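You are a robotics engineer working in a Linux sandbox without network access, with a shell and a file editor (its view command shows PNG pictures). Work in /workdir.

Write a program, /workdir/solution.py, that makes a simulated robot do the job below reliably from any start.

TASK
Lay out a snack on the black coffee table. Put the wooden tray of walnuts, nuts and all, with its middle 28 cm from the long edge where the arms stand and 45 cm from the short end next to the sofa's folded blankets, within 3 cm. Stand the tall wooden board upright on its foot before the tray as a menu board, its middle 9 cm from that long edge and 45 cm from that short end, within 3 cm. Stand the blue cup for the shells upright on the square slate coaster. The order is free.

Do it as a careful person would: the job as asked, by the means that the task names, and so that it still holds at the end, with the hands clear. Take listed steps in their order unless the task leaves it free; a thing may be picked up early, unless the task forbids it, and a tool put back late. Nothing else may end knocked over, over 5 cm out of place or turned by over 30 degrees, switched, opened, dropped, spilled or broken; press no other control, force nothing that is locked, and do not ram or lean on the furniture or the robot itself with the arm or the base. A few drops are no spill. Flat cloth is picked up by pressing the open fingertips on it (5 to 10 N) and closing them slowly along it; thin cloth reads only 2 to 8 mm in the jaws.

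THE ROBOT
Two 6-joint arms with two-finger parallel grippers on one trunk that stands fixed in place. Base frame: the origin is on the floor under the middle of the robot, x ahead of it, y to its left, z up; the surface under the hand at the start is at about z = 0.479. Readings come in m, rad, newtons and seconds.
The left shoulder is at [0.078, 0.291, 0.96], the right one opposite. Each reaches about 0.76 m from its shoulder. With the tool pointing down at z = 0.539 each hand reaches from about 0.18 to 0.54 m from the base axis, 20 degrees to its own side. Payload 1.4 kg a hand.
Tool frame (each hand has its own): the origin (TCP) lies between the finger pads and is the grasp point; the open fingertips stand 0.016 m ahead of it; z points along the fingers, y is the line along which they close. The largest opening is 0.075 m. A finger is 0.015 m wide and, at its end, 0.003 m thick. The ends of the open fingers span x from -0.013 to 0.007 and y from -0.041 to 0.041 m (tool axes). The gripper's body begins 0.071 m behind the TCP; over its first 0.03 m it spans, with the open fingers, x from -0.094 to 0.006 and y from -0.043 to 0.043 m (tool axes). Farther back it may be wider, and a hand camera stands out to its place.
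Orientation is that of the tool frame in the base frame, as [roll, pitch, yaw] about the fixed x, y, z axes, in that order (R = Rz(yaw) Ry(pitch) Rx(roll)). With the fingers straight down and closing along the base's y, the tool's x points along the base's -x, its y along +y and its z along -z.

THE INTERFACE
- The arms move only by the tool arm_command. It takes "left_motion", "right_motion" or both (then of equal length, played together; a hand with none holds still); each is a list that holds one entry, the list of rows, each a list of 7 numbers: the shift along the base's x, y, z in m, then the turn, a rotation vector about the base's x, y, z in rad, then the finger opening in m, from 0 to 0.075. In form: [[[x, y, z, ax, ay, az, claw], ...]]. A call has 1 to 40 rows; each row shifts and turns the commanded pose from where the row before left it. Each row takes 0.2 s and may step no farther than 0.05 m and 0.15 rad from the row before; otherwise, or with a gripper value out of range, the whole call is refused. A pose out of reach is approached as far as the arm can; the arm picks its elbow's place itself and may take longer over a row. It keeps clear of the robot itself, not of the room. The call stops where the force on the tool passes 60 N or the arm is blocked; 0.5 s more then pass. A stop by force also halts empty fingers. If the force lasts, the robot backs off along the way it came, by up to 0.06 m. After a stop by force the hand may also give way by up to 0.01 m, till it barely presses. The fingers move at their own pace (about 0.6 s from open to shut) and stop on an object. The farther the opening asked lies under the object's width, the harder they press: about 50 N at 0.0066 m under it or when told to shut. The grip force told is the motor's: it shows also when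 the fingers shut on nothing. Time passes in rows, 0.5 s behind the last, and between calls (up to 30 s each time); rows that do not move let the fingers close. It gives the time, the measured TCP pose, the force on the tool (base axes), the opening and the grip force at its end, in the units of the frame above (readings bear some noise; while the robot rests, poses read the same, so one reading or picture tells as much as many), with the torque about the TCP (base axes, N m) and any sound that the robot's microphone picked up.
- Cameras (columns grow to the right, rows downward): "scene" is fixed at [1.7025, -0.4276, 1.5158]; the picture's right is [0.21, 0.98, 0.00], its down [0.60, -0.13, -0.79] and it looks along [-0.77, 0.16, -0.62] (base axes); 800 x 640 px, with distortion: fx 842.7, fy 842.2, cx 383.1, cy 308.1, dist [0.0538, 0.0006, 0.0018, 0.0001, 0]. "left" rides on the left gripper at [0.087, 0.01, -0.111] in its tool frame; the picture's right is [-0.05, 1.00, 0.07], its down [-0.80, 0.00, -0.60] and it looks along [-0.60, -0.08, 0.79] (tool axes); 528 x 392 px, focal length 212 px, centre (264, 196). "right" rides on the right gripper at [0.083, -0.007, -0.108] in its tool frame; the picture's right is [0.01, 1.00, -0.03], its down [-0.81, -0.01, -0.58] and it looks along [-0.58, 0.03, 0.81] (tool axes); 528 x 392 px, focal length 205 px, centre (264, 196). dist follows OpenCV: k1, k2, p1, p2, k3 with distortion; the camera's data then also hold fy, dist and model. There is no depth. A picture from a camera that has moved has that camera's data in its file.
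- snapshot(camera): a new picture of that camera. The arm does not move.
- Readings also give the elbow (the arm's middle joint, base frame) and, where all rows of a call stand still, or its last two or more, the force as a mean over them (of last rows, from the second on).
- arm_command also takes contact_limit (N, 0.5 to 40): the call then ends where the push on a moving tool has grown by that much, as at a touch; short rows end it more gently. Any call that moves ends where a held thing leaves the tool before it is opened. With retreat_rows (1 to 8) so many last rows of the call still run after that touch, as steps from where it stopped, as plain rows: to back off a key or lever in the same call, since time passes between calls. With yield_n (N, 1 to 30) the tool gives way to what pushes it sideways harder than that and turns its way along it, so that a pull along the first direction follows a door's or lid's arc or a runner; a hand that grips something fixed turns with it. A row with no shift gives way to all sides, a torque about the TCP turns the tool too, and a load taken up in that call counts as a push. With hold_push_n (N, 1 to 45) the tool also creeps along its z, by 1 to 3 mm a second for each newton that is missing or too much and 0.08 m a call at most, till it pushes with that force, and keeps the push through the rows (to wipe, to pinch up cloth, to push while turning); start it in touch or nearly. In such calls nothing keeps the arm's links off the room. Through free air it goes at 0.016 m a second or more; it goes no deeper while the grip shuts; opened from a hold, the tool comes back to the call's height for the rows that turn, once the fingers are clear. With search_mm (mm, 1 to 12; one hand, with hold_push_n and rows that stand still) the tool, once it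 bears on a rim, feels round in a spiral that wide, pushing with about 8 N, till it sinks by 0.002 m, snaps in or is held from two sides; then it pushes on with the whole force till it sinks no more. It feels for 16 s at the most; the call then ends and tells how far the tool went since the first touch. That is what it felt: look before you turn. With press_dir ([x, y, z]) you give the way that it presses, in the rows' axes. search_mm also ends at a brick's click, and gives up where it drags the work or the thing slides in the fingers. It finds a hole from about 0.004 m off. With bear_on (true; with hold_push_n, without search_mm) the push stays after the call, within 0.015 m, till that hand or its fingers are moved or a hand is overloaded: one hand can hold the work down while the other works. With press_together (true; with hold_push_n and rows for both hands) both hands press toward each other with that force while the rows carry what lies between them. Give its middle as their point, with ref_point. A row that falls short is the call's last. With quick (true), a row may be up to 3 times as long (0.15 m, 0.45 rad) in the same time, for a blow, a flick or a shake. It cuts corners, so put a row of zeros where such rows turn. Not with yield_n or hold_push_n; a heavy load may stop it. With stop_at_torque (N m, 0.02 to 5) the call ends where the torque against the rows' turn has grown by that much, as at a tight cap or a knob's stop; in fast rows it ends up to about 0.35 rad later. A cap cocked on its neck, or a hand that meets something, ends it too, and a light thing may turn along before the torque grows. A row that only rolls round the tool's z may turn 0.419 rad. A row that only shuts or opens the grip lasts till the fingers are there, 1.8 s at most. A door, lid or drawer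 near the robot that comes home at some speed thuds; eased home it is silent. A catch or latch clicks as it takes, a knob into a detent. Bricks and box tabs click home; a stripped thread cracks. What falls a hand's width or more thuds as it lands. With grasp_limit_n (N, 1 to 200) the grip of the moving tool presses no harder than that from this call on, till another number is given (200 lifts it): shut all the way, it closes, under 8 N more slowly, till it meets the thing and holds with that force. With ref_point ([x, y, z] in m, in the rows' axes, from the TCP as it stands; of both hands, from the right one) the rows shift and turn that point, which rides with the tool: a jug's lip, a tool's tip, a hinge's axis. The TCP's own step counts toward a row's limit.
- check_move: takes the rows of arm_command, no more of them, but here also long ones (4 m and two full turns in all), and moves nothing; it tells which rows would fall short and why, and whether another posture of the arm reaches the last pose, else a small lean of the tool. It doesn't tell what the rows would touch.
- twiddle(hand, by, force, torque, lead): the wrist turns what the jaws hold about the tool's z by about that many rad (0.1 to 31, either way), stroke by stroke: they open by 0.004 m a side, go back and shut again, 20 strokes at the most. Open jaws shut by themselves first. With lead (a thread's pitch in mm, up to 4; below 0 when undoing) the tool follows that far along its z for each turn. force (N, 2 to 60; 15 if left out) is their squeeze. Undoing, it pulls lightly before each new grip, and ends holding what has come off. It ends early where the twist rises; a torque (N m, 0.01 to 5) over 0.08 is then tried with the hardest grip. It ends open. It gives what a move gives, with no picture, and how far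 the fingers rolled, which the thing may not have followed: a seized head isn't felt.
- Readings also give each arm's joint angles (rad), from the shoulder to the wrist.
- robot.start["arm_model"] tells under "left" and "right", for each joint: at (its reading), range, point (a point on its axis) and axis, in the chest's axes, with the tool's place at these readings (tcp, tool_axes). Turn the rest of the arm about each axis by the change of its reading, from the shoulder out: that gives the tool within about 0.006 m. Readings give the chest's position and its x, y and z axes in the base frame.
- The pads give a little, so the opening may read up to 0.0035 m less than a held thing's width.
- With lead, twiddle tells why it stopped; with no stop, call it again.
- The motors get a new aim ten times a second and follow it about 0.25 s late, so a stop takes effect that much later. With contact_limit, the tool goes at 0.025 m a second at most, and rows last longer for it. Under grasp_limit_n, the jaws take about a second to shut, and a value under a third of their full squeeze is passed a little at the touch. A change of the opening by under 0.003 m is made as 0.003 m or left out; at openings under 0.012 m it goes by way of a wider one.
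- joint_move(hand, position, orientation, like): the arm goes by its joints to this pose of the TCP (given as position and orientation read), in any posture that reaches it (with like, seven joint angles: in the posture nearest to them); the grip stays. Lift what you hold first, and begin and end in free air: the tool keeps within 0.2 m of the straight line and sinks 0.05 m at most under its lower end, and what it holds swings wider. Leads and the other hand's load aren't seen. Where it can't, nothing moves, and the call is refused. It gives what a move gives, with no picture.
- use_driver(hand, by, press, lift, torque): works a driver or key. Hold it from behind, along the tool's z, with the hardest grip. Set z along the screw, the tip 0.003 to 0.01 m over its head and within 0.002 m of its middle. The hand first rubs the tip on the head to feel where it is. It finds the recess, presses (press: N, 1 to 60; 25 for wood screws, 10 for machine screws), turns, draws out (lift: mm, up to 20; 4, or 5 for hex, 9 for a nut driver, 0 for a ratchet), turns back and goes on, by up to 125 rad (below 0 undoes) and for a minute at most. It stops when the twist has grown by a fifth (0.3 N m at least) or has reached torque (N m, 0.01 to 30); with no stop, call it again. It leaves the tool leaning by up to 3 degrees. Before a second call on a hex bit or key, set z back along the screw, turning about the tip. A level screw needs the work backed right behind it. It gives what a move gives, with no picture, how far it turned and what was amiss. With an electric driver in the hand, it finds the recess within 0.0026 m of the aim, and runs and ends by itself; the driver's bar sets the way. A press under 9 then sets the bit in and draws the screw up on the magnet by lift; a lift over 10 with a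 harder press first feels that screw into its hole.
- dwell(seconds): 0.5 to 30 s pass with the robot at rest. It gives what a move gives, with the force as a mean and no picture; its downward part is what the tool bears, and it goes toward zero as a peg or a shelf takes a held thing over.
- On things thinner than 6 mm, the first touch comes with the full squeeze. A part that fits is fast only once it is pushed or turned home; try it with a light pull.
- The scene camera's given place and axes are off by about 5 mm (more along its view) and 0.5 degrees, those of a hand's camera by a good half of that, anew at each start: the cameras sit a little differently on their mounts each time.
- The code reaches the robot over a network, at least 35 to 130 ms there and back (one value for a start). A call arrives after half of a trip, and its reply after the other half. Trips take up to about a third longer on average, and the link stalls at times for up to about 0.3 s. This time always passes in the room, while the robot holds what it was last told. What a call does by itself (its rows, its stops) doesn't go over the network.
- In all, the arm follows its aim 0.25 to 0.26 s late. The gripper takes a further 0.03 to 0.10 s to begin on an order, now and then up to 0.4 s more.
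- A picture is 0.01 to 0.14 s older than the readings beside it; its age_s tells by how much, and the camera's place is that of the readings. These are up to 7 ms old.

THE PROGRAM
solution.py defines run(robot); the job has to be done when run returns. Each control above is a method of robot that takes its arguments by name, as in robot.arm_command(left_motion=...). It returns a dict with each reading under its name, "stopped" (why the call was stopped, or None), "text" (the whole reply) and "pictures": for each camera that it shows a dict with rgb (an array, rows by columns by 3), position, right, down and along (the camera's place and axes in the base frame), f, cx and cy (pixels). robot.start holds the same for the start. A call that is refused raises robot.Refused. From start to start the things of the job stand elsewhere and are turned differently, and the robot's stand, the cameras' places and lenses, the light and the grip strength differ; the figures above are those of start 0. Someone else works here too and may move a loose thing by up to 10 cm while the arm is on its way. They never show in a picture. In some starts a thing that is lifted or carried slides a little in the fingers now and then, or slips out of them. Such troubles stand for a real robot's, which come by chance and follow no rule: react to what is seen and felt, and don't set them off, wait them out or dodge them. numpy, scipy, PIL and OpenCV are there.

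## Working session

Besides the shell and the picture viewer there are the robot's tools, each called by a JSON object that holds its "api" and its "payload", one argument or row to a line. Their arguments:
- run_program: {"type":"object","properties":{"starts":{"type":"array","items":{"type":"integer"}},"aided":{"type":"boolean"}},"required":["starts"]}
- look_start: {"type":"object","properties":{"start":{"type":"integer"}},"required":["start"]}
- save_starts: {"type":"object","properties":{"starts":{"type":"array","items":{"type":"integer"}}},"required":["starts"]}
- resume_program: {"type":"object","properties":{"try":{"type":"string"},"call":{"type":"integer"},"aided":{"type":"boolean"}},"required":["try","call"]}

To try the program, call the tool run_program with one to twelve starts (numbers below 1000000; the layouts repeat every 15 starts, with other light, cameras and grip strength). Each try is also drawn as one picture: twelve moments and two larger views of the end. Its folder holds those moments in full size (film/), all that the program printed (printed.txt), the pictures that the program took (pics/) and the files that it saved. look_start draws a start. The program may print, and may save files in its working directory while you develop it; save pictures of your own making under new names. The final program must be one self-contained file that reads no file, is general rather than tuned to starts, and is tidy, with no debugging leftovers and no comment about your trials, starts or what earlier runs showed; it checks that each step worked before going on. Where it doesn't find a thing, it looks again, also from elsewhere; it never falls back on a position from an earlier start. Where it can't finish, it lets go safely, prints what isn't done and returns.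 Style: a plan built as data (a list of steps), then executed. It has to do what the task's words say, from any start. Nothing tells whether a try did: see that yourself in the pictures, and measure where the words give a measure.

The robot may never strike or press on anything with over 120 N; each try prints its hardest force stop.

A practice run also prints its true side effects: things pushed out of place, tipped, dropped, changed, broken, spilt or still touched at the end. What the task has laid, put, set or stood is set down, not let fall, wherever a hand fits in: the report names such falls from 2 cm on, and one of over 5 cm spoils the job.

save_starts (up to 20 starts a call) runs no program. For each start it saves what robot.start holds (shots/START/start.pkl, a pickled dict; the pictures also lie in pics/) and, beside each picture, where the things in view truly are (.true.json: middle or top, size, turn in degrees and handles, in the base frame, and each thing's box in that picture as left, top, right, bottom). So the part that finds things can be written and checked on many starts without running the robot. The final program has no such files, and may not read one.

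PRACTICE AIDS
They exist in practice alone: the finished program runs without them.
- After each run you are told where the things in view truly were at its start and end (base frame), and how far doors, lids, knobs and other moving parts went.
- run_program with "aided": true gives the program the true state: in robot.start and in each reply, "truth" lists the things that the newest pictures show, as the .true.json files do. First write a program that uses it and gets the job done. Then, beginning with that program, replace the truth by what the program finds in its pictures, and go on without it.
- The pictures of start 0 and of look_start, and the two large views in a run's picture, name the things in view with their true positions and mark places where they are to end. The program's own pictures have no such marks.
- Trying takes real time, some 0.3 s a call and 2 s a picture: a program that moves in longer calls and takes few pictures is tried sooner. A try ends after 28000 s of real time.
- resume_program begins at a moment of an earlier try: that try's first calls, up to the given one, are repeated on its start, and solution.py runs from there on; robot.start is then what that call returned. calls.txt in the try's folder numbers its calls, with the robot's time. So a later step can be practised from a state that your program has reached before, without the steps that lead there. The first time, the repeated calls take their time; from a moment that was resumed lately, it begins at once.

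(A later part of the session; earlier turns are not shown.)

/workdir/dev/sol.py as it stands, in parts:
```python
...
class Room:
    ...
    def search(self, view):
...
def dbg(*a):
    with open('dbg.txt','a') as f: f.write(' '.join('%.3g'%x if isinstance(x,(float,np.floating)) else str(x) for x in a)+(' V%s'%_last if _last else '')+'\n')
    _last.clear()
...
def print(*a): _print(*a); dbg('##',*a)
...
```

```bash
cd /workdir; grep -v "^  loc\|^  base" runs/011_start8/dbg.txt | cut -c1-200 | head -90
```

```text
found box [183.2  18.1   0. ] [263.4 325.3  89.2] 0.51
found tray [-51.9 -93.3   0. ] [150. 200.  30.] 0.728
found board [-211.7  455.6    0. ] [ 79.9 221.6 354.4] 0.648
found cup [-198.8 -213.2    0. ] [77.4 77.4 87.4] 0.491
found coaster [-233.3  -45.4    0. ] [93.2 93.2  5.9] 0.732
STEP tray miss 248 V[4]
direct inf right 0
stopover 13.3
 plan tray right [-200.   140.7    0. ] True [-72.  -3.  26.] 26 [-7, 36]
  sight [ 0.3 -1.9 -0.1] 0.639 V[7]
  nuts 9 0.004 19.3
  sight [ 0.  -0.3 -0.3] 0.599 V[9]
  miss [ 1.  -0.1  0.9]
  * shut t 37 w 5.6 est [-56.5 -97.   13. ] tilt 2.1 TRUE [-54.3 -95.8  16. ] tilt 1 low 0
  lift 5 [-0.9  0.2  1.3] [ 0.1 -1.  -0.3]
  held [-0.6  0.1 -1.5] [0.3 0.9 0.5] 0.571 V[12]
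  * watch t 39.4 w 5.6 est [ -53.1 -100.9   33. ] tilt 0.8 TRUE [-52.3 -96.1  32. ] tilt 0 low 16
route [[-53.0, -101.0, -1.0], [-53.0, -101.0, -0.0], [-53.0, -101.0, -0.0], [-200.0, 141.0, -0.0]] 0.544 0.82
  held [-0.   0.4 -0. ] [-0. -0.  0.] 0.729 V[15]
  * watch t 43.7 w 5.6 est [-132.5   19.    27.8] tilt 1.6 TRUE [-128.1   15.5   27. ] tilt 2 low 8
  held [ 0.2  0.  -0.2] [ 0.1 -0.2 -0.2] 0.775 V[18]
  * watch t 47.7 w 5.6 est [-194.7  140.5   33.3] tilt 1.3 TRUE [-192.   134.8   38. ] tilt 0 low 23
  * low t 50.5 w 5.6 est [-200.3  142.2   23.8] tilt 0.3 TRUE [-196.8  136.3   29. ] tilt 1 low 12
  feel [-4.7 -3.2 -5.2] 0.3 [-6.7, -6.2, 6.3]
  * set t 56.1 w 5.6 est [-205.1  137.8    9.7] tilt 0.6 TRUE [-202.2  132.9   16. ] tilt 1 low 0
  * free t 60.1 w 20.6 est [-205.2  137.7   15. ] tilt 0.0 TRUE [-202.2  132.9   15. ] tilt 0 low 0
STEP tray miss 127 V[19]
direct 0.419 left 0
 plan tray left [-78. 153.   0.] False [-71.9   3.   26. ] 12 [61, 42]
  sight [-0.2  0.   0.2] 0.78 V[22]
  nuts 9 -0.006 21.5
  sight [-0.  0.  0.] 0.796 V[24]
  miss [ 1.4 -1.3  0.4]
  * shut t 86.1 w 5.6 est [-202.5  135.    15.8] tilt 0.3 TRUE [-201.2  132.8   15. ] tilt 0 low 0
  lift 5 [-1.9 -0.2 -3.9] [-0.1  0.7  0.1]
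  held [-0.3  0.8  1. ] [ 0.5 -0.1 -0.1] 0.747 V[27]
  * watch t 88.1 w 5.6 est [-207.3  137.8   28.1] tilt 1.0 TRUE [-206.3  132.3   27. ] tilt 1 low 10
route [[-208.0, 138.0, -0.0], [-200.0, 138.0, 0.0], [-200.0, 138.0, 0.0], [-78.0, 153.0, 0.0]] 0.155 0.157
  held [-0.1  0.3  0.2] [ 0.   0.1 -0.1] 0.748 V[30]
  * watch t 89.7 w 5.6 est [-207.2  139.8   28.2] tilt 1.3 TRUE [-206.2  133.3   27. ] tilt 1 low 10
  held [-0.1  0.  -0.3] [-0.3  0.2 -0.1] 0.58 V[33]
  * watch t 93.3 w 5.6 est [-77.  145.8  38.6] tilt 1.8 TRUE [-78.3 134.9  39. ] tilt 1 low 22
  * low t 95.8 w 5.6 est [-78.9 152.3  21.9] tilt 0.9 TRUE [-80.7 141.2  23. ] tilt 0 low 7
  feel [-0.1 -2.8 -1.4] 0.3 [-5.3, 2.8, 5.7]
  * set t 100 w 5.6 est [-78.5 149.4  13. ] tilt 0.9 TRUE [-78.6 142.   15. ] tilt 0 low 0
  * free t 104 w 20.6 est [-78.7 149.2  15. ] tilt 0.0 TRUE [-78.6 142.   15. ] tilt 0 low 0
STEP tray miss 7.87 V[34]
STEP cup miss 171 V[35]
direct 0.0122 right 0
 plan cup right [-233.2  -45.5    5.9] False [-15.4  30.6  79.4] 14.3 [77, 77]
  sight [-0.2  0.1  0. ] 0.669 V[38]
  sight [-0.1 -0.   0. ] 0.624 V[40]
  miss [ 0.6 -0.2 -0.2]
  * shut t 128 w 3.8 est [-194.4 -213.7   44.7] tilt 0.9 TRUE [-190.1 -211.3   43. ] tilt 1 low 0
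  lift 3 [-4.9 -2.6 -5.1] [-0.3  0.7 -0.1]
  lift 4.69 [-1.7 -2.4 -0.9] [-0.2  0.1 -0. ]
  held [1.2 7.7 0. ] [ 0.5  1.4 -0. ] 0.547 V[43]
  * watch t 130 w 3.8 est [-202.2 -212.3   62. ] tilt 1.8 TRUE [-194.1 -210.9   59. ] tilt 2 low 14
route [[-204.0, -212.0, -0.0], [-204.0, -162.0, -0.0], [-204.0, -162.0, -0.0], [-233.0, -46.0, -0.0]] 0.225 0.225
  held [-0.1  0.4  0.1] [ 0.2  0.1 -0. ] 0.597 V[46]
  * watch t 133 w 3.8 est [-204.4 -164.7   64.3] tilt 0.6 TRUE [-196.4 -165.4   62. ] tilt 1 low 18
  held [ 0.6  0.2 -0.2] [ 0.1 -0.2 -0. ] 0.575 V[49]
  * watch t 137 w 3.8 est [-224.2  -45.8   69.8] tilt 1.0 TRUE [-219.2  -47.4   69. ] tilt 1 low 25
  * low t 139 w 3.8 est [-232.2  -44.4   61.4] tilt 0.2 TRUE [-227.1  -46.5   61. ] tilt 0 low 17
  feel [-1.2 -2.3 -0.9] 0.2 [-2.2, -0.2, 3.9]
  * set t 144 w 3.8 est [-234.8  -47.8   49.4] tilt 0.2 TRUE [-230.3  -48.2   49. ] tilt 1 low 5
  * free t 149 w 33.9 est [-234.7  -47.7   50. ] tilt 0.0 TRUE [-230.3  -48.2   49. ] tilt 0 low 6
STEP cup miss 1.76 V[50]
STEP board miss 308 V[51]
direct 0.0878 left 0
 plan board left [-268.  153.    0.] False [ -0.    3.  330.4] 12 [103, 99]
  sight [ 1.8 -0.   0. ] 0.57 V[54]
  sight [1.1 0.1 0. ] 0.617 V[56]
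  miss [0.6 0.7 1.1]
  * shut t 171 w 18.5 est [-207.9  456.6  174.6] tilt 0.3 TRUE [-212.2  449.6  177. ] tilt 0 low 0
  lift 9 [4.3 0.2 0.9] [ 0.1 -0.8  0.1]
  held [-0.9  0.1 -0.4] [0.  0.2 0.1] 0.612 V[59]
  * watch t 174 w 18.5 est [-203.7  455.   192.2] tilt 0.3 TRUE [-207.2  449.1  194. ] tilt 0 low 16
route [[-203.0, 456.0, 90.0], [-280.0, 406.0, 90.0], [-280.0, 279.0, 0.0], [-268.0, 153.0, 0.0]] 0.451 0.451
  held [-0.2 -0.3  0.5] [-0.1 -0.   0.2] 0.653 V[62]
  * watch t 177 w 18.5 est [-270.   409.8  198.9] tilt 1.3 TRUE [-272.2  404.7  199. ] tilt 2 low 19
  held [-0.2 -0.4 -0.8] [ 0.   0.1 -0.1] 0.417 V[65]
  * watch t 181 w 18.5 est [-258.3  347.2  197.2] tilt 2.8 TRUE [-257.5  343.8  199. ] tilt 3 low 17
  held [-0.  -0.1 -0.4] [-0.  0.  0.] 0.523 V[68]
  * watch t 185 w 18.5 est [-263.2  277.8  194.9] tilt 2.7 TRUE [-259.7  274.7  200. ] tilt 2 low 20
  held [-0.9  0.1  0.2] [0.  0.2 0.1] 0.565 V[71]
  * watch t 189 w 18.5 est [-253.4  149.   202.8] tilt 2.6 TRUE [-248.1  145.7  207. ] tilt 2 low 25
route [[-246.0, 146.0, 1.0], [-246.0, 146.0, -0.0], [-246.0, 146.0, -0.0], [-268.0, 153.0, -0.0]] 0.0452 0.0452
  held [ 0.1 -1.3 -0.8] [-0.1  0.1  0.3] 0.565 V[74]
  * watch t 193 w 18.5 est [-258.   146.8  196. ] tilt 1.0 TRUE [-253.3  144.3  200. ] tilt 1 low 21
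```

```bash
cd /workdir; grep -v "^  base" runs/011_start14/dbg.txt | cut -c1-170 | grep -v "^  held" | awk '/STEP cup/{p=1} p' | head -40; grep -v "^  loc\|^  base\|^  held" runs/011_start14/dbg.txt | cut -c1-170 | head -42
```

```text
STEP cup miss 198 V[38]
direct 0.0134 right 0
 plan cup right [-218.9  -70.7    5.9] False [-15.2  30.   77.7] 14.3 [86, 75]
  loc [-4.9  3.8  5.1] [-0.1 -6.3 -2.6] [40.7 40.8 40.7 27.2] V[39]
  sight [-0.5 -0.   0. ] 0.625 V[41]
  loc [-4.6  4.2  3.7] [-0.3 -6.  -2.6] [28.7 28.8]
  sight [ 4.1 -1.4  0. ] 0.00819 V[43]
  * free t 129 w 33.6 est [-309.9 -247.2   43.2] tilt 0.0 TRUE [-217.8 -266.8   42. ] tilt 0 low 0
## cup: the cup is not under the hand; looking again
lost cup 0.00472 0.561
found cup [-219.1 -265.2    0. ] [75.9 75.9 85.7] 0.608
STEP cup miss 195 V[44]
direct 0.0572 right 0
 plan cup right [-218.8  -70.8    5.9] False [-15.2 -30.   77.7] 14.3 [79, 77]
  loc [-6.8 -1.4  2.6] [-1.4 -6.7 -2.8] [38.5 38.4 38.5 18. ] V[45]
  sight [0. 0. 0.] 0.668 V[47]
  loc [-6.  -1.7  2.3] [-1.2 -6.5 -3. ] [37.9 37.9]
  sight [ 0.  0. -0.] 0.643 V[49]
  miss [-0.2  0.4 -0.2]
  * shut t 149 w 6.9 est [-217.1 -264.9   42.9] tilt 0.2 TRUE [-217.8 -267.8   43. ] tilt 1 low 0
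  lift 3 [-3.5  1.2 -4.2] [0.2 0.7 0.1]
  loc [-5.3  1.5  1.9] [-1.1 -6.2 -3.1] [30.2 29.4] V[50]
  * watch t 151 w 6.7 est [-223.5 -264.4   55.6] tilt 1.8 TRUE [-222.8 -267.9   56. ] tilt 2 low 12
route [[-225.0, -264.0, 0.0], [-220.0, -214.0, -0.0], [-220.0, -214.0, -0.0], [-212.0, -66.0, -0.0]] 0.254 0.254
  loc [-8.2  1.2 -0.7] [-0.4 -7.3 -2.6] [34.  33.8] V[53]
  * watch t 154 w 6.7 est [-228.8 -214.4   57.6] tilt 1.0 TRUE [-225.6 -215.    61. ] tilt 1 low 17
  loc [-7.2  8.6  4.8] [ 1.5 -6.2 -2.7] [20.3 31.5] V[56]
  * watch t 158 w 6.7 est [-208.8  -57.    74.4] tilt 2.1 TRUE [-206.1  -58.2   71. ] tilt 2 low 27
route [[-209.0, -56.0, 0.0], [-209.0, -56.0, 0.0], [-209.0, -56.0, -0.0], [-216.0, -73.0, -0.0]] 0.0458 0.0458
  loc [-9.   9.8  5. ] [ 1.4 -5.8 -2.3] [33.6 34.1] V[59]
  * watch t 161 w 6.7 est [-222.4  -71.5   60. ] tilt 1.4 TRUE [-219.6  -72.7   56. ] tilt 1 low 12
  * low t 163 w 6.7 est [-217.1  -72.5   58.7] tilt 0.2 TRUE [-213.6  -73.5   56. ] tilt 0 low 13
  feel [2.4 0.9 2.3] -0.1 [-1.1, 0.1, 5.1]
  * set t 169 w 6.7 est [-213.3  -71.6   50.9] tilt 0.2 TRUE [-208.6  -73.3   48. ] tilt 0 low 6
  * free t 174 w 33.6 est [-213.3  -71.7   48.8] tilt 0.0 TRUE [-208.6  -73.3   48. ] tilt 0 low 6
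STEP cup miss 10.4 V[62]
STEP board miss 322 V[63]
direct 0.254 left 0
 plan board left [-268.  153.    0.] False [ -0.    3.  356.4] 12 [90, 71]
  loc [-5.9 11.3 -4.9] [-3.9  0.1  0.7] [40.8 40.8 40.9 40.9] V[64]
found box [170.7  54.4   0. ] [242.1 299.   82. ] 0.578
found tray [-51.  -93.6   0. ] [150.  199.9  30. ] 0.726
found board [-220.3  471.1    0. ] [ 80.  207.8 380.4] 0.657
found cup [-309.1 -247.     0. ] [75.9 75.9 85.7] 0.561
found coaster [-219.   -70.6    0. ] [93.1 93.1  5.9] 0.7
STEP tray miss 248 V[4]
direct 20.9 right 3
stopover 13.9
 plan tray right [-200.   140.7    0. ] True [-72.  -3.  26.] 26 [0, 36]
  sight [ 0.  -1.6  0. ] 0.812 V[7]
  nuts 9 0.002 21.3
  sight [ 0.1  0.3 -0. ] 0.706 V[9]
  miss [0.2 1.4 1. ]
  * shut t 36.1 w 5.7 est [-50.1 -93.2  16.1] tilt 0.4 TRUE [-45.7 -95.7  15. ] tilt 0 low 0
  lift 5 [-4.7 -1.  -3.1] [ 0.1  1.1 -0.5]
  * watch t 38.6 w 5.7 est [ -51.4 -103.1   35.7] tilt 0.9 TRUE [-53.6 -98.9  27. ] tilt 2 low 9
route [[-52.0, -103.0, -1.0], [-100.0, -53.0, 0.0], [-100.0, -53.0, 0.0], [-200.0, 141.0, 0.0]] 0.402 0.421
  * watch t 42 w 5.7 est [-114.7  -48.9   30.1] tilt 1.4 TRUE [-114.4  -48.    23. ] tilt 2 low 5
  * watch t 45.6 w 5.7 est [-168.7   39.6   23.6] tilt 3.8 TRUE [-170.6   43.1   22. ] tilt 3 low 2
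  * watch t 49.9 w 5.7 est [-199.4  145.5   43.1] tilt 0.7 TRUE [-200.4  152.1   41. ] tilt 2 low 22
  * low t 53.8 w 5.7 est [-199.   141.7   22.6] tilt 0.3 TRUE [-200.3  149.1   21. ] tilt 2 low 2
  feel [0.2 0.4 2.2] 0.7 [-5.1, -4.4, 7.4]
  * set t 59.9 w 5.7 est [-199.8  140.8   17.2] tilt 0.6 TRUE [-200.3  148.1   15. ] tilt 0 low 0
  * free t 63.8 w 20.6 est [-199.8  140.6   15. ] tilt 0.0 TRUE [-200.3  148.1   15. ] tilt 0 low 0
STEP tray miss 122 V[22]
direct 3.01 left 1
 plan tray left [-90. 153.   0.] False [-72.   3.  26.] 26 [61, 20]
  sight [-0.4  0.6  0.4] 0.783 V[25]
  nuts 10 0.004 19.3
  sight [0.3 0.5 0. ] 0.769 V[27]
  miss [-1.3 -0.9  0.1]
  * shut t 89 w 5.7 est [-200.2  153.2   15.9] tilt 0.2 TRUE [-201.3  148.1   15. ] tilt 0 low 0
  lift 5 [-1.5  1.8 -4. ] [0.4 0.6 0.6]
  * watch t 91.3 w 5.7 est [-204.6  154.7   28.7] tilt 0.5 TRUE [-204.4  150.    27. ] tilt 1 low 11
route [[-205.0, 155.0, -0.0], [-120.0, 155.0, -0.0], [-120.0, 155.0, -0.0], [-90.0, 153.0, -0.0]] 0.161 0.174
  * watch t 94.8 w 5.7 est [-112.9  151.2   38.7] tilt 0.9 TRUE [-115.1  144.1   41. ] tilt 1 low 25
  * watch t 97.2 w 5.7 est [-84.3 148.1  41.6] tilt 0.7 TRUE [-86.  141.1  45. ] tilt 1 low 28
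  * low t 99.6 w 5.7 est [-91.6 154.6  22.9] tilt 0.2 TRUE [-93.2 147.8  26. ] tilt 1 low 10
  feel [-1.6 -1.9 -3.6] 0.7 [-5.3, 2.3, 4.5]
  * set t 106 w 5.7 est [-92.  149.2  10.7] tilt 1.0 TRUE [-92.1 144.9  15. ] tilt 0 low 0
  * free t 110 w 20.6 est [-92.2 149.1  15. ] tilt 0.0 TRUE [-92.1 144.9  15. ] tilt 0 low 0
STEP tray miss 13.8 V[37]
```

```bash
cd /workdir; cat dev/ed.py dev/t_things.py dev/t_plan.py dev/show.py dev/common.py
```

```text
def sub(f,*pairs):
    s=open(f).read()
    for a,b in zip(pairs[::2],pairs[1::2]):
        assert s.count(a)==1,(f,a,s.count(a))
        s=s.replace(a,b)
    open(f,'w').write(s)
def between(f,a,b,new):
    s=open(f).read(); assert s.count(a)==1,(f,a,s.count(a)); i=s.index(a); j=s.index(b,i) if b else len(s)
    open(f,'w').write(s[:i]+new+s[j:])
from common import *; from sol import *; import time
np.set_printoptions(precision=1,suppress=True,linewidth=200)
TT=pickle.load(open('tables.pkl','rb'))
N={'tray':'nut tray','board':'bread board on its foot','cup':'stoneware cup','coaster':'slate coaster'}
def truth_thing(n,t):
    sz=t['size']; sz=np.array([sz[1],sz[0],sz[2]]) if n!='cup' else np.array([sz[0],sz[0],sz[2]])
    return Thing(n,Pose.level(*t['centre'][:2],t['foot_top_z'][0],(t['yaw']+90)*DEG),sz)
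if __name__=='__main__':
  E={n:[] for n in N}
  for s,(T,L) in TT.items():
    d,th=load(s); o,R=tframe(th); v=View(d['pictures']['scene']).moved(L); TT0=Pose(o,R)@Pose((0,-0.003,0))
    bx=find_thing(v,T,'box'); v=v.without(bx.solids()); q=T.inverse()(bx.solids()[0])[:4]; k=q[:,0].argmin()
    if bx.evidence<.4: print(s,'box',(bx.size*1000).astype(int),'%.2f'%bx.evidence,(q[k,:2]*1000).astype(int),int(wrap(bx.pose.yaw-T.yaw,np.pi)/DEG),end='\n' if s%3==2 else ' | ')
    for n in N:
        t0=time.time(); t=find_thing(v,T,n); g=truth_thing(n,th[N[n]])
        if t is None: print(s,n,'none'); continue
        a=T.inverse()@t.pose; b=TT0.inverse()@g.pose
        f=find_thing.dbg; c=[x[0] for x in f if x[1] is t][0]; oth=max([(x[0]+3*x[1].evidence) for x in f if length(x[1].pose.pos-t.pose.pos)>.015],default=0)
        e=np.r_[1000*(a.pos-b.pos)[:2],wrap(a.yaw-b.yaw,t.kind.period)/DEG if t.kind.period else 0,1000*(t.size-g.size),100*c,100*t.evidence,100*(c+3*t.evidence-oth),1000*(time.time()-t0)]
        E[n].append(e)
        if length(e[:2])>(6 if n=='tray' else 12) or abs(e[2])>3 or abs(e[5])>10 or e[8]<20: print(s,n,e)
  for n in N: e=np.array(E[n]); print(n,'med',np.median(e,0),'\n   sd',e.std(0),'\n   min',e.min(0))
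from common import *; import sol; from sol import *; import time
TT=pickle.load(open('tables.pkl','rb')); L=[]
sol.dbg=lambda *a: L.append(a)
sol.dbg_view=lambda *a:0
class R: pass
def setup(s):
    d,th=load(s); r=R(); r.start=d; arms=[Arm(r,'right'),Arm(r,'left')]; room=Room(r,arms); room.table,lev=TT[s]
    room.search(View(d['pictures']['scene']).moved(lev))
    for a in arms: room.locate(a,a.first_view)
    return room
if __name__=='__main__':
  for s in range(15,30):
    room=setup(s); out=''
    for st in PLAN:
        for k in range(4):
            if st.done(room): break
            t=time.time(); L.clear(); c=next_transfer(room,st,[])
            if not c: out+=' NONE'; break
            sv,g,pl,stop=c; Planner(room,sv.name).path(g.arm,g.pose,pl)
            out+='\n   %s %s %s stop=%d g=%s pitch %d lee %s cost %s t%.1f %s'%(sv.name,g.arm.side,(1000*room.table.inverse()(pl.pos))[:2].round(),stop,(1000*g.pose.pos[:2]).round(),180.1-g.pose.tilt/DEG,[int(g.arm.posture(g.arm.reading(p@g.pose))[0]*1000) for p in (room.things[sv.name].pose,pl)],[round(float(x[1]),1) for x in L if x[0] in('direct','stopover')],time.time()-t,np.round(L[-1][2:],2).tolist()) if sv.name=='tray' or L[0][1]>1.5 or L[-1][3]>1 else ''
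            room.things[sv.name]=room.things[sv.name].at(pl)
    sol._print(s%15,out[1:])
import sys,glob,os,pickle
from draw import *
from PIL import Image
def views(run):
    run=sorted(glob.glob(f'/workdir/runs/{run}*'))[0]
    out={}
    with open(run+'/views.pkl','rb') as f:
        while True:
            try: r=pickle.load(f); out[r[0]]=r
            except EOFError: break
    cache=run+'/sums.pkl'
    if os.path.exists(cache): sums=pickle.load(open(cache,'rb'))
    else:
        sums={int(np.array(Image.open(p).convert('RGB')).astype(int).sum()):p for p in sorted(glob.glob(run+'/pics/*.png'))}
        try: pickle.dump(sums,open(cache,'wb'))
        except Exception: pass
    return out,sums
def pic(p):
    j=json.load(open(p[:-4]+'.json')); j['rgb']=np.array(Image.open(p).convert('RGB')); return j
def get(vs,n):
    out,sums=vs; _,tag,s,cp,free,T,things,thing=out[n]
    v=View(pic(sums[s])); v.pose=Pose(*cp); v.free=np.unpackbits(free)[:v.free.size].reshape(v.free.shape).astype(np.float32)
    mk=lambda t:Thing(t[0],Pose(t[1],t[2]),t[3])
    return v,Pose(*T),[mk(t) for t in things],thing and mk(thing),tag,sums[s]
if __name__=='__main__':
    vs=views(sys.argv[1]); ims=[]
    for n in sys.argv[2:]:
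        v,T,things,thing,tag,p=get(vs,int(n))
        scene=v.rgb.shape[1]>600
        im=overlay(v,T,things,sc=1.5)
        if thing: im=overlay(v,None,[thing],sc=1.5,col=(255,0,255),im=im)
        if scene:
            c=(v.project(T((-0.15,0.05,0.1)))*1.5); im=cv2.getRectSubPix(im,(792,588),(float(c[0]),float(c[1])))
        cv2.putText(im,f'{n} {tag} {os.path.basename(p)}',(5,15),0,.5,(255,255,255),1); ims.append(im)
    if len(ims)>1 and len(ims)%2: ims.append(0*ims[0])
    save('show.png',np.vstack([np.hstack(ims[i:i+2]) for i in range(0,len(ims),2)]))
import json,pickle,sys,numpy as np,cv2
def load(s):
    d=pickle.load(open(f'/workdir/shots/{s}/start.pkl','rb'))
    th={} if s<15 else load(s%15)[1]
    for c in ('scene','left','right'):
        for t in json.load(open(f'/workdir/shots/{s}/pics/000_{c}.true.json'))['things']:
            if t['name']!='walnut': th[t['name']]=t
    return d,th
def project(cam,P):
    P=np.asarray(P,float)-cam['position']
    z=P@cam['along']; z=np.where(z>1e-3,z,1e-3)
    x=P@cam['right']/z; y=P@cam['down']/z
    if 'dist' in cam:
        k1,k2,p1,p2,k3=cam['dist']
        r2=np.minimum(x*x+y*y,4); k=1+r2*(k1+r2*(k2+r2*k3))
        x,y=x*k+2*p1*x*y+p2*(r2+2*x*x), y*k+p1*(r2+2*y*y)+2*p2*x*y
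    return np.stack([cam['cx']+cam['f']*x,cam['cy']+cam.get('fy',cam['f'])*y],-1)
def tframe(th):
    T=th['coffee table top']; a=np.radians(T['yaw']+90)
    R=np.array([[np.cos(a),-np.sin(a),0],[np.sin(a),np.cos(a),0],[0,0,1]])
    return np.array(T['top']),R
def rect(cam,o,R,ur,vr,res,dz=0):
    u=np.arange(ur[0],ur[1],res); v=np.arange(vr[0],vr[1],res)
    U,V=np.meshgrid(u,v,indexing='ij')
    P=o+np.stack([U,V,0*U+dz],-1)@R.T
    px=project(cam,P).astype(np.float32)
    return cv2.remap(cam['rgb'],px[...,0],px[...,1],cv2.INTER_CUBIC)
def save(n,im): cv2.imwrite('/workdir/view/'+n,im[...,::-1] if im.ndim==3 else im)
```

```bash
cd /workdir; cat > dev/t_z.py <<'E'
import re,glob,sys,numpy as np
def vec(s): return np.array([float(x) for x in s.split()])
for f in sorted(sum([glob.glob(f'/workdir/runs/{a}*/dbg.txt') for a in sys.argv[1:]],[])):
    loc=None; name=None; row=[]
    for l in open(f):
        if l.startswith('  loc'): loc=vec(re.search(r'\[(.*?)\]',l)[1])
        if l.startswith(' plan'):
            if row: print(f.split('/')[3][-8:],name,' '.join(row))
            name=' '.join(l.split()[1:3]); row=[]
        m=re.search(r'\* (\w+) .*est \[(.*?)\].*TRUE \[(.*?)\].*low (\S+)',l)
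        if m and m[1] in('shut','watch'):
            e=vec(m[2]); t=vec(m[3])
            if m[1]=='shut': z0=loc[2]; off=(15 if 'tray' in name else e[2])-t[2]+ (float(m[4]) if 'tray' in name else 0)
            else: row.append('%+.0f/%+.0f'%(loc[2]-z0, loc[2]-z0-(e[2]-t[2]-off)))
    if row: print(f.split('/')[3][-8:],name,' '.join(row))
E
python3 dev/t_z.py 007 008 011; cat runs/01*/texts.txt | grep -o "^[^.]*stopp[^\n]*" | sed 's/clock.*//' | sed 's/[0-9.]\+/N/g' | sort | uniq -c; grep -h "^##" runs/0*/dbg.txt | sed 's/[0-9.]\+/N/g' | sort | uniq -c
```

```text
7_start0 tray right -0/-2 +2/-2 -2/-3 -3/-3
7_start0 cup right -2/-4 -6/-5
7_start0 board left -1/-1 -2/-1 +0/-1 +0/-0 +0/-0 -0/+0 +3/+1 +5/+1 +6/+3 +7/+3 +7/+3 +7/+3
7_start0 board left -0/-4 -0/-6 -1/-6 -1/-5 -2/-5 -2/-5 -3/-5 -4/-6 -10/-6
8_start1 tray right -1/-1 +2/-2 +1/-2 -2/-4
8_start1 cup right -2/+0 -0/-0 +3/+2
8_start1 board left -3/-3 +1/-2 +0/-3 -2/-0 -4/-3
_start10 tray right -1/-2 -1/-2 +4/-3 -2/-2
_start10 cup right -1/-1 -0/-3 -4/-4
_start10 board left -2/-1 -2/+1 -1/+2 -3/+1 -5/+0
_start13 tray right -3/-3 -4/-0 -3/-4 -1/-4
_start13 cup right -1/-2 -2/-3 +1/-3
_start13 board left -3/-4 -4/-5 +1/-5 -2/-5 -4/-6 -5/-5
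8_start5 tray right -1/-2 +1/-2 -2/-4 -4/-5
8_start5 cup right -2/-2 -2/-1 +0/-2
8_start5 board left -1/-6 +0/-6 +5/-5 +1/-4 -1/-6
_start12 tray right -1/-2
_start12 tray right +3/+1 +4/-9
_start12 tray left -0/-3 +4/-3 +0/-3 +5/-3 +1/-3 +4/-4
_start12 board left -5/-10 +0/-9 +3/-8 +1/-7 +2/-8
_start14 tray right +5/-4 +8/+1 +5/+4 +7/+5
_start14 tray left -2/-3 -5/-2 -6/-3
_start14 cup right -0/-0 -3/+0 +2/-1 +3/-1
_start14 board left -1/-5 -1/-4 -0/-4 -2/-1 -2/-3
1_start8 tray right -0/-2 -1/-3 -6/-2
1_start8 tray left -1/-2 -1/-2 -3/-3
1_start8 cup right +1/-0 -1/-1 -2/-1
1_start8 board left -2/-2 -0/-3 -1/-2 -3/-1 -3/-1 -3/-2
      3 stopped i
      8 ## board: done, N mm from its mark
      1 ## board: the board does not get to its place; looking again
      2 ## cup: NOT done
      6 ## cup: done, N mm from its mark
      3 ## cup: no hand has a clear way to move the cup
     21 ## cup: the cup is not under the hand; looking again
      1 ## tray: done, N mm from its mark
      8 ## tray: done, N mm from its mark V[N]
      1 ## tray: the left arm stopped in row N (left hand): the held thing left the tool; the commanded pose is now the measured one; looking again
      2 ## tray: the right arm stopped in row N (right hand): the held thing left the tool; the commanded pose is now the measured one; looking again
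```

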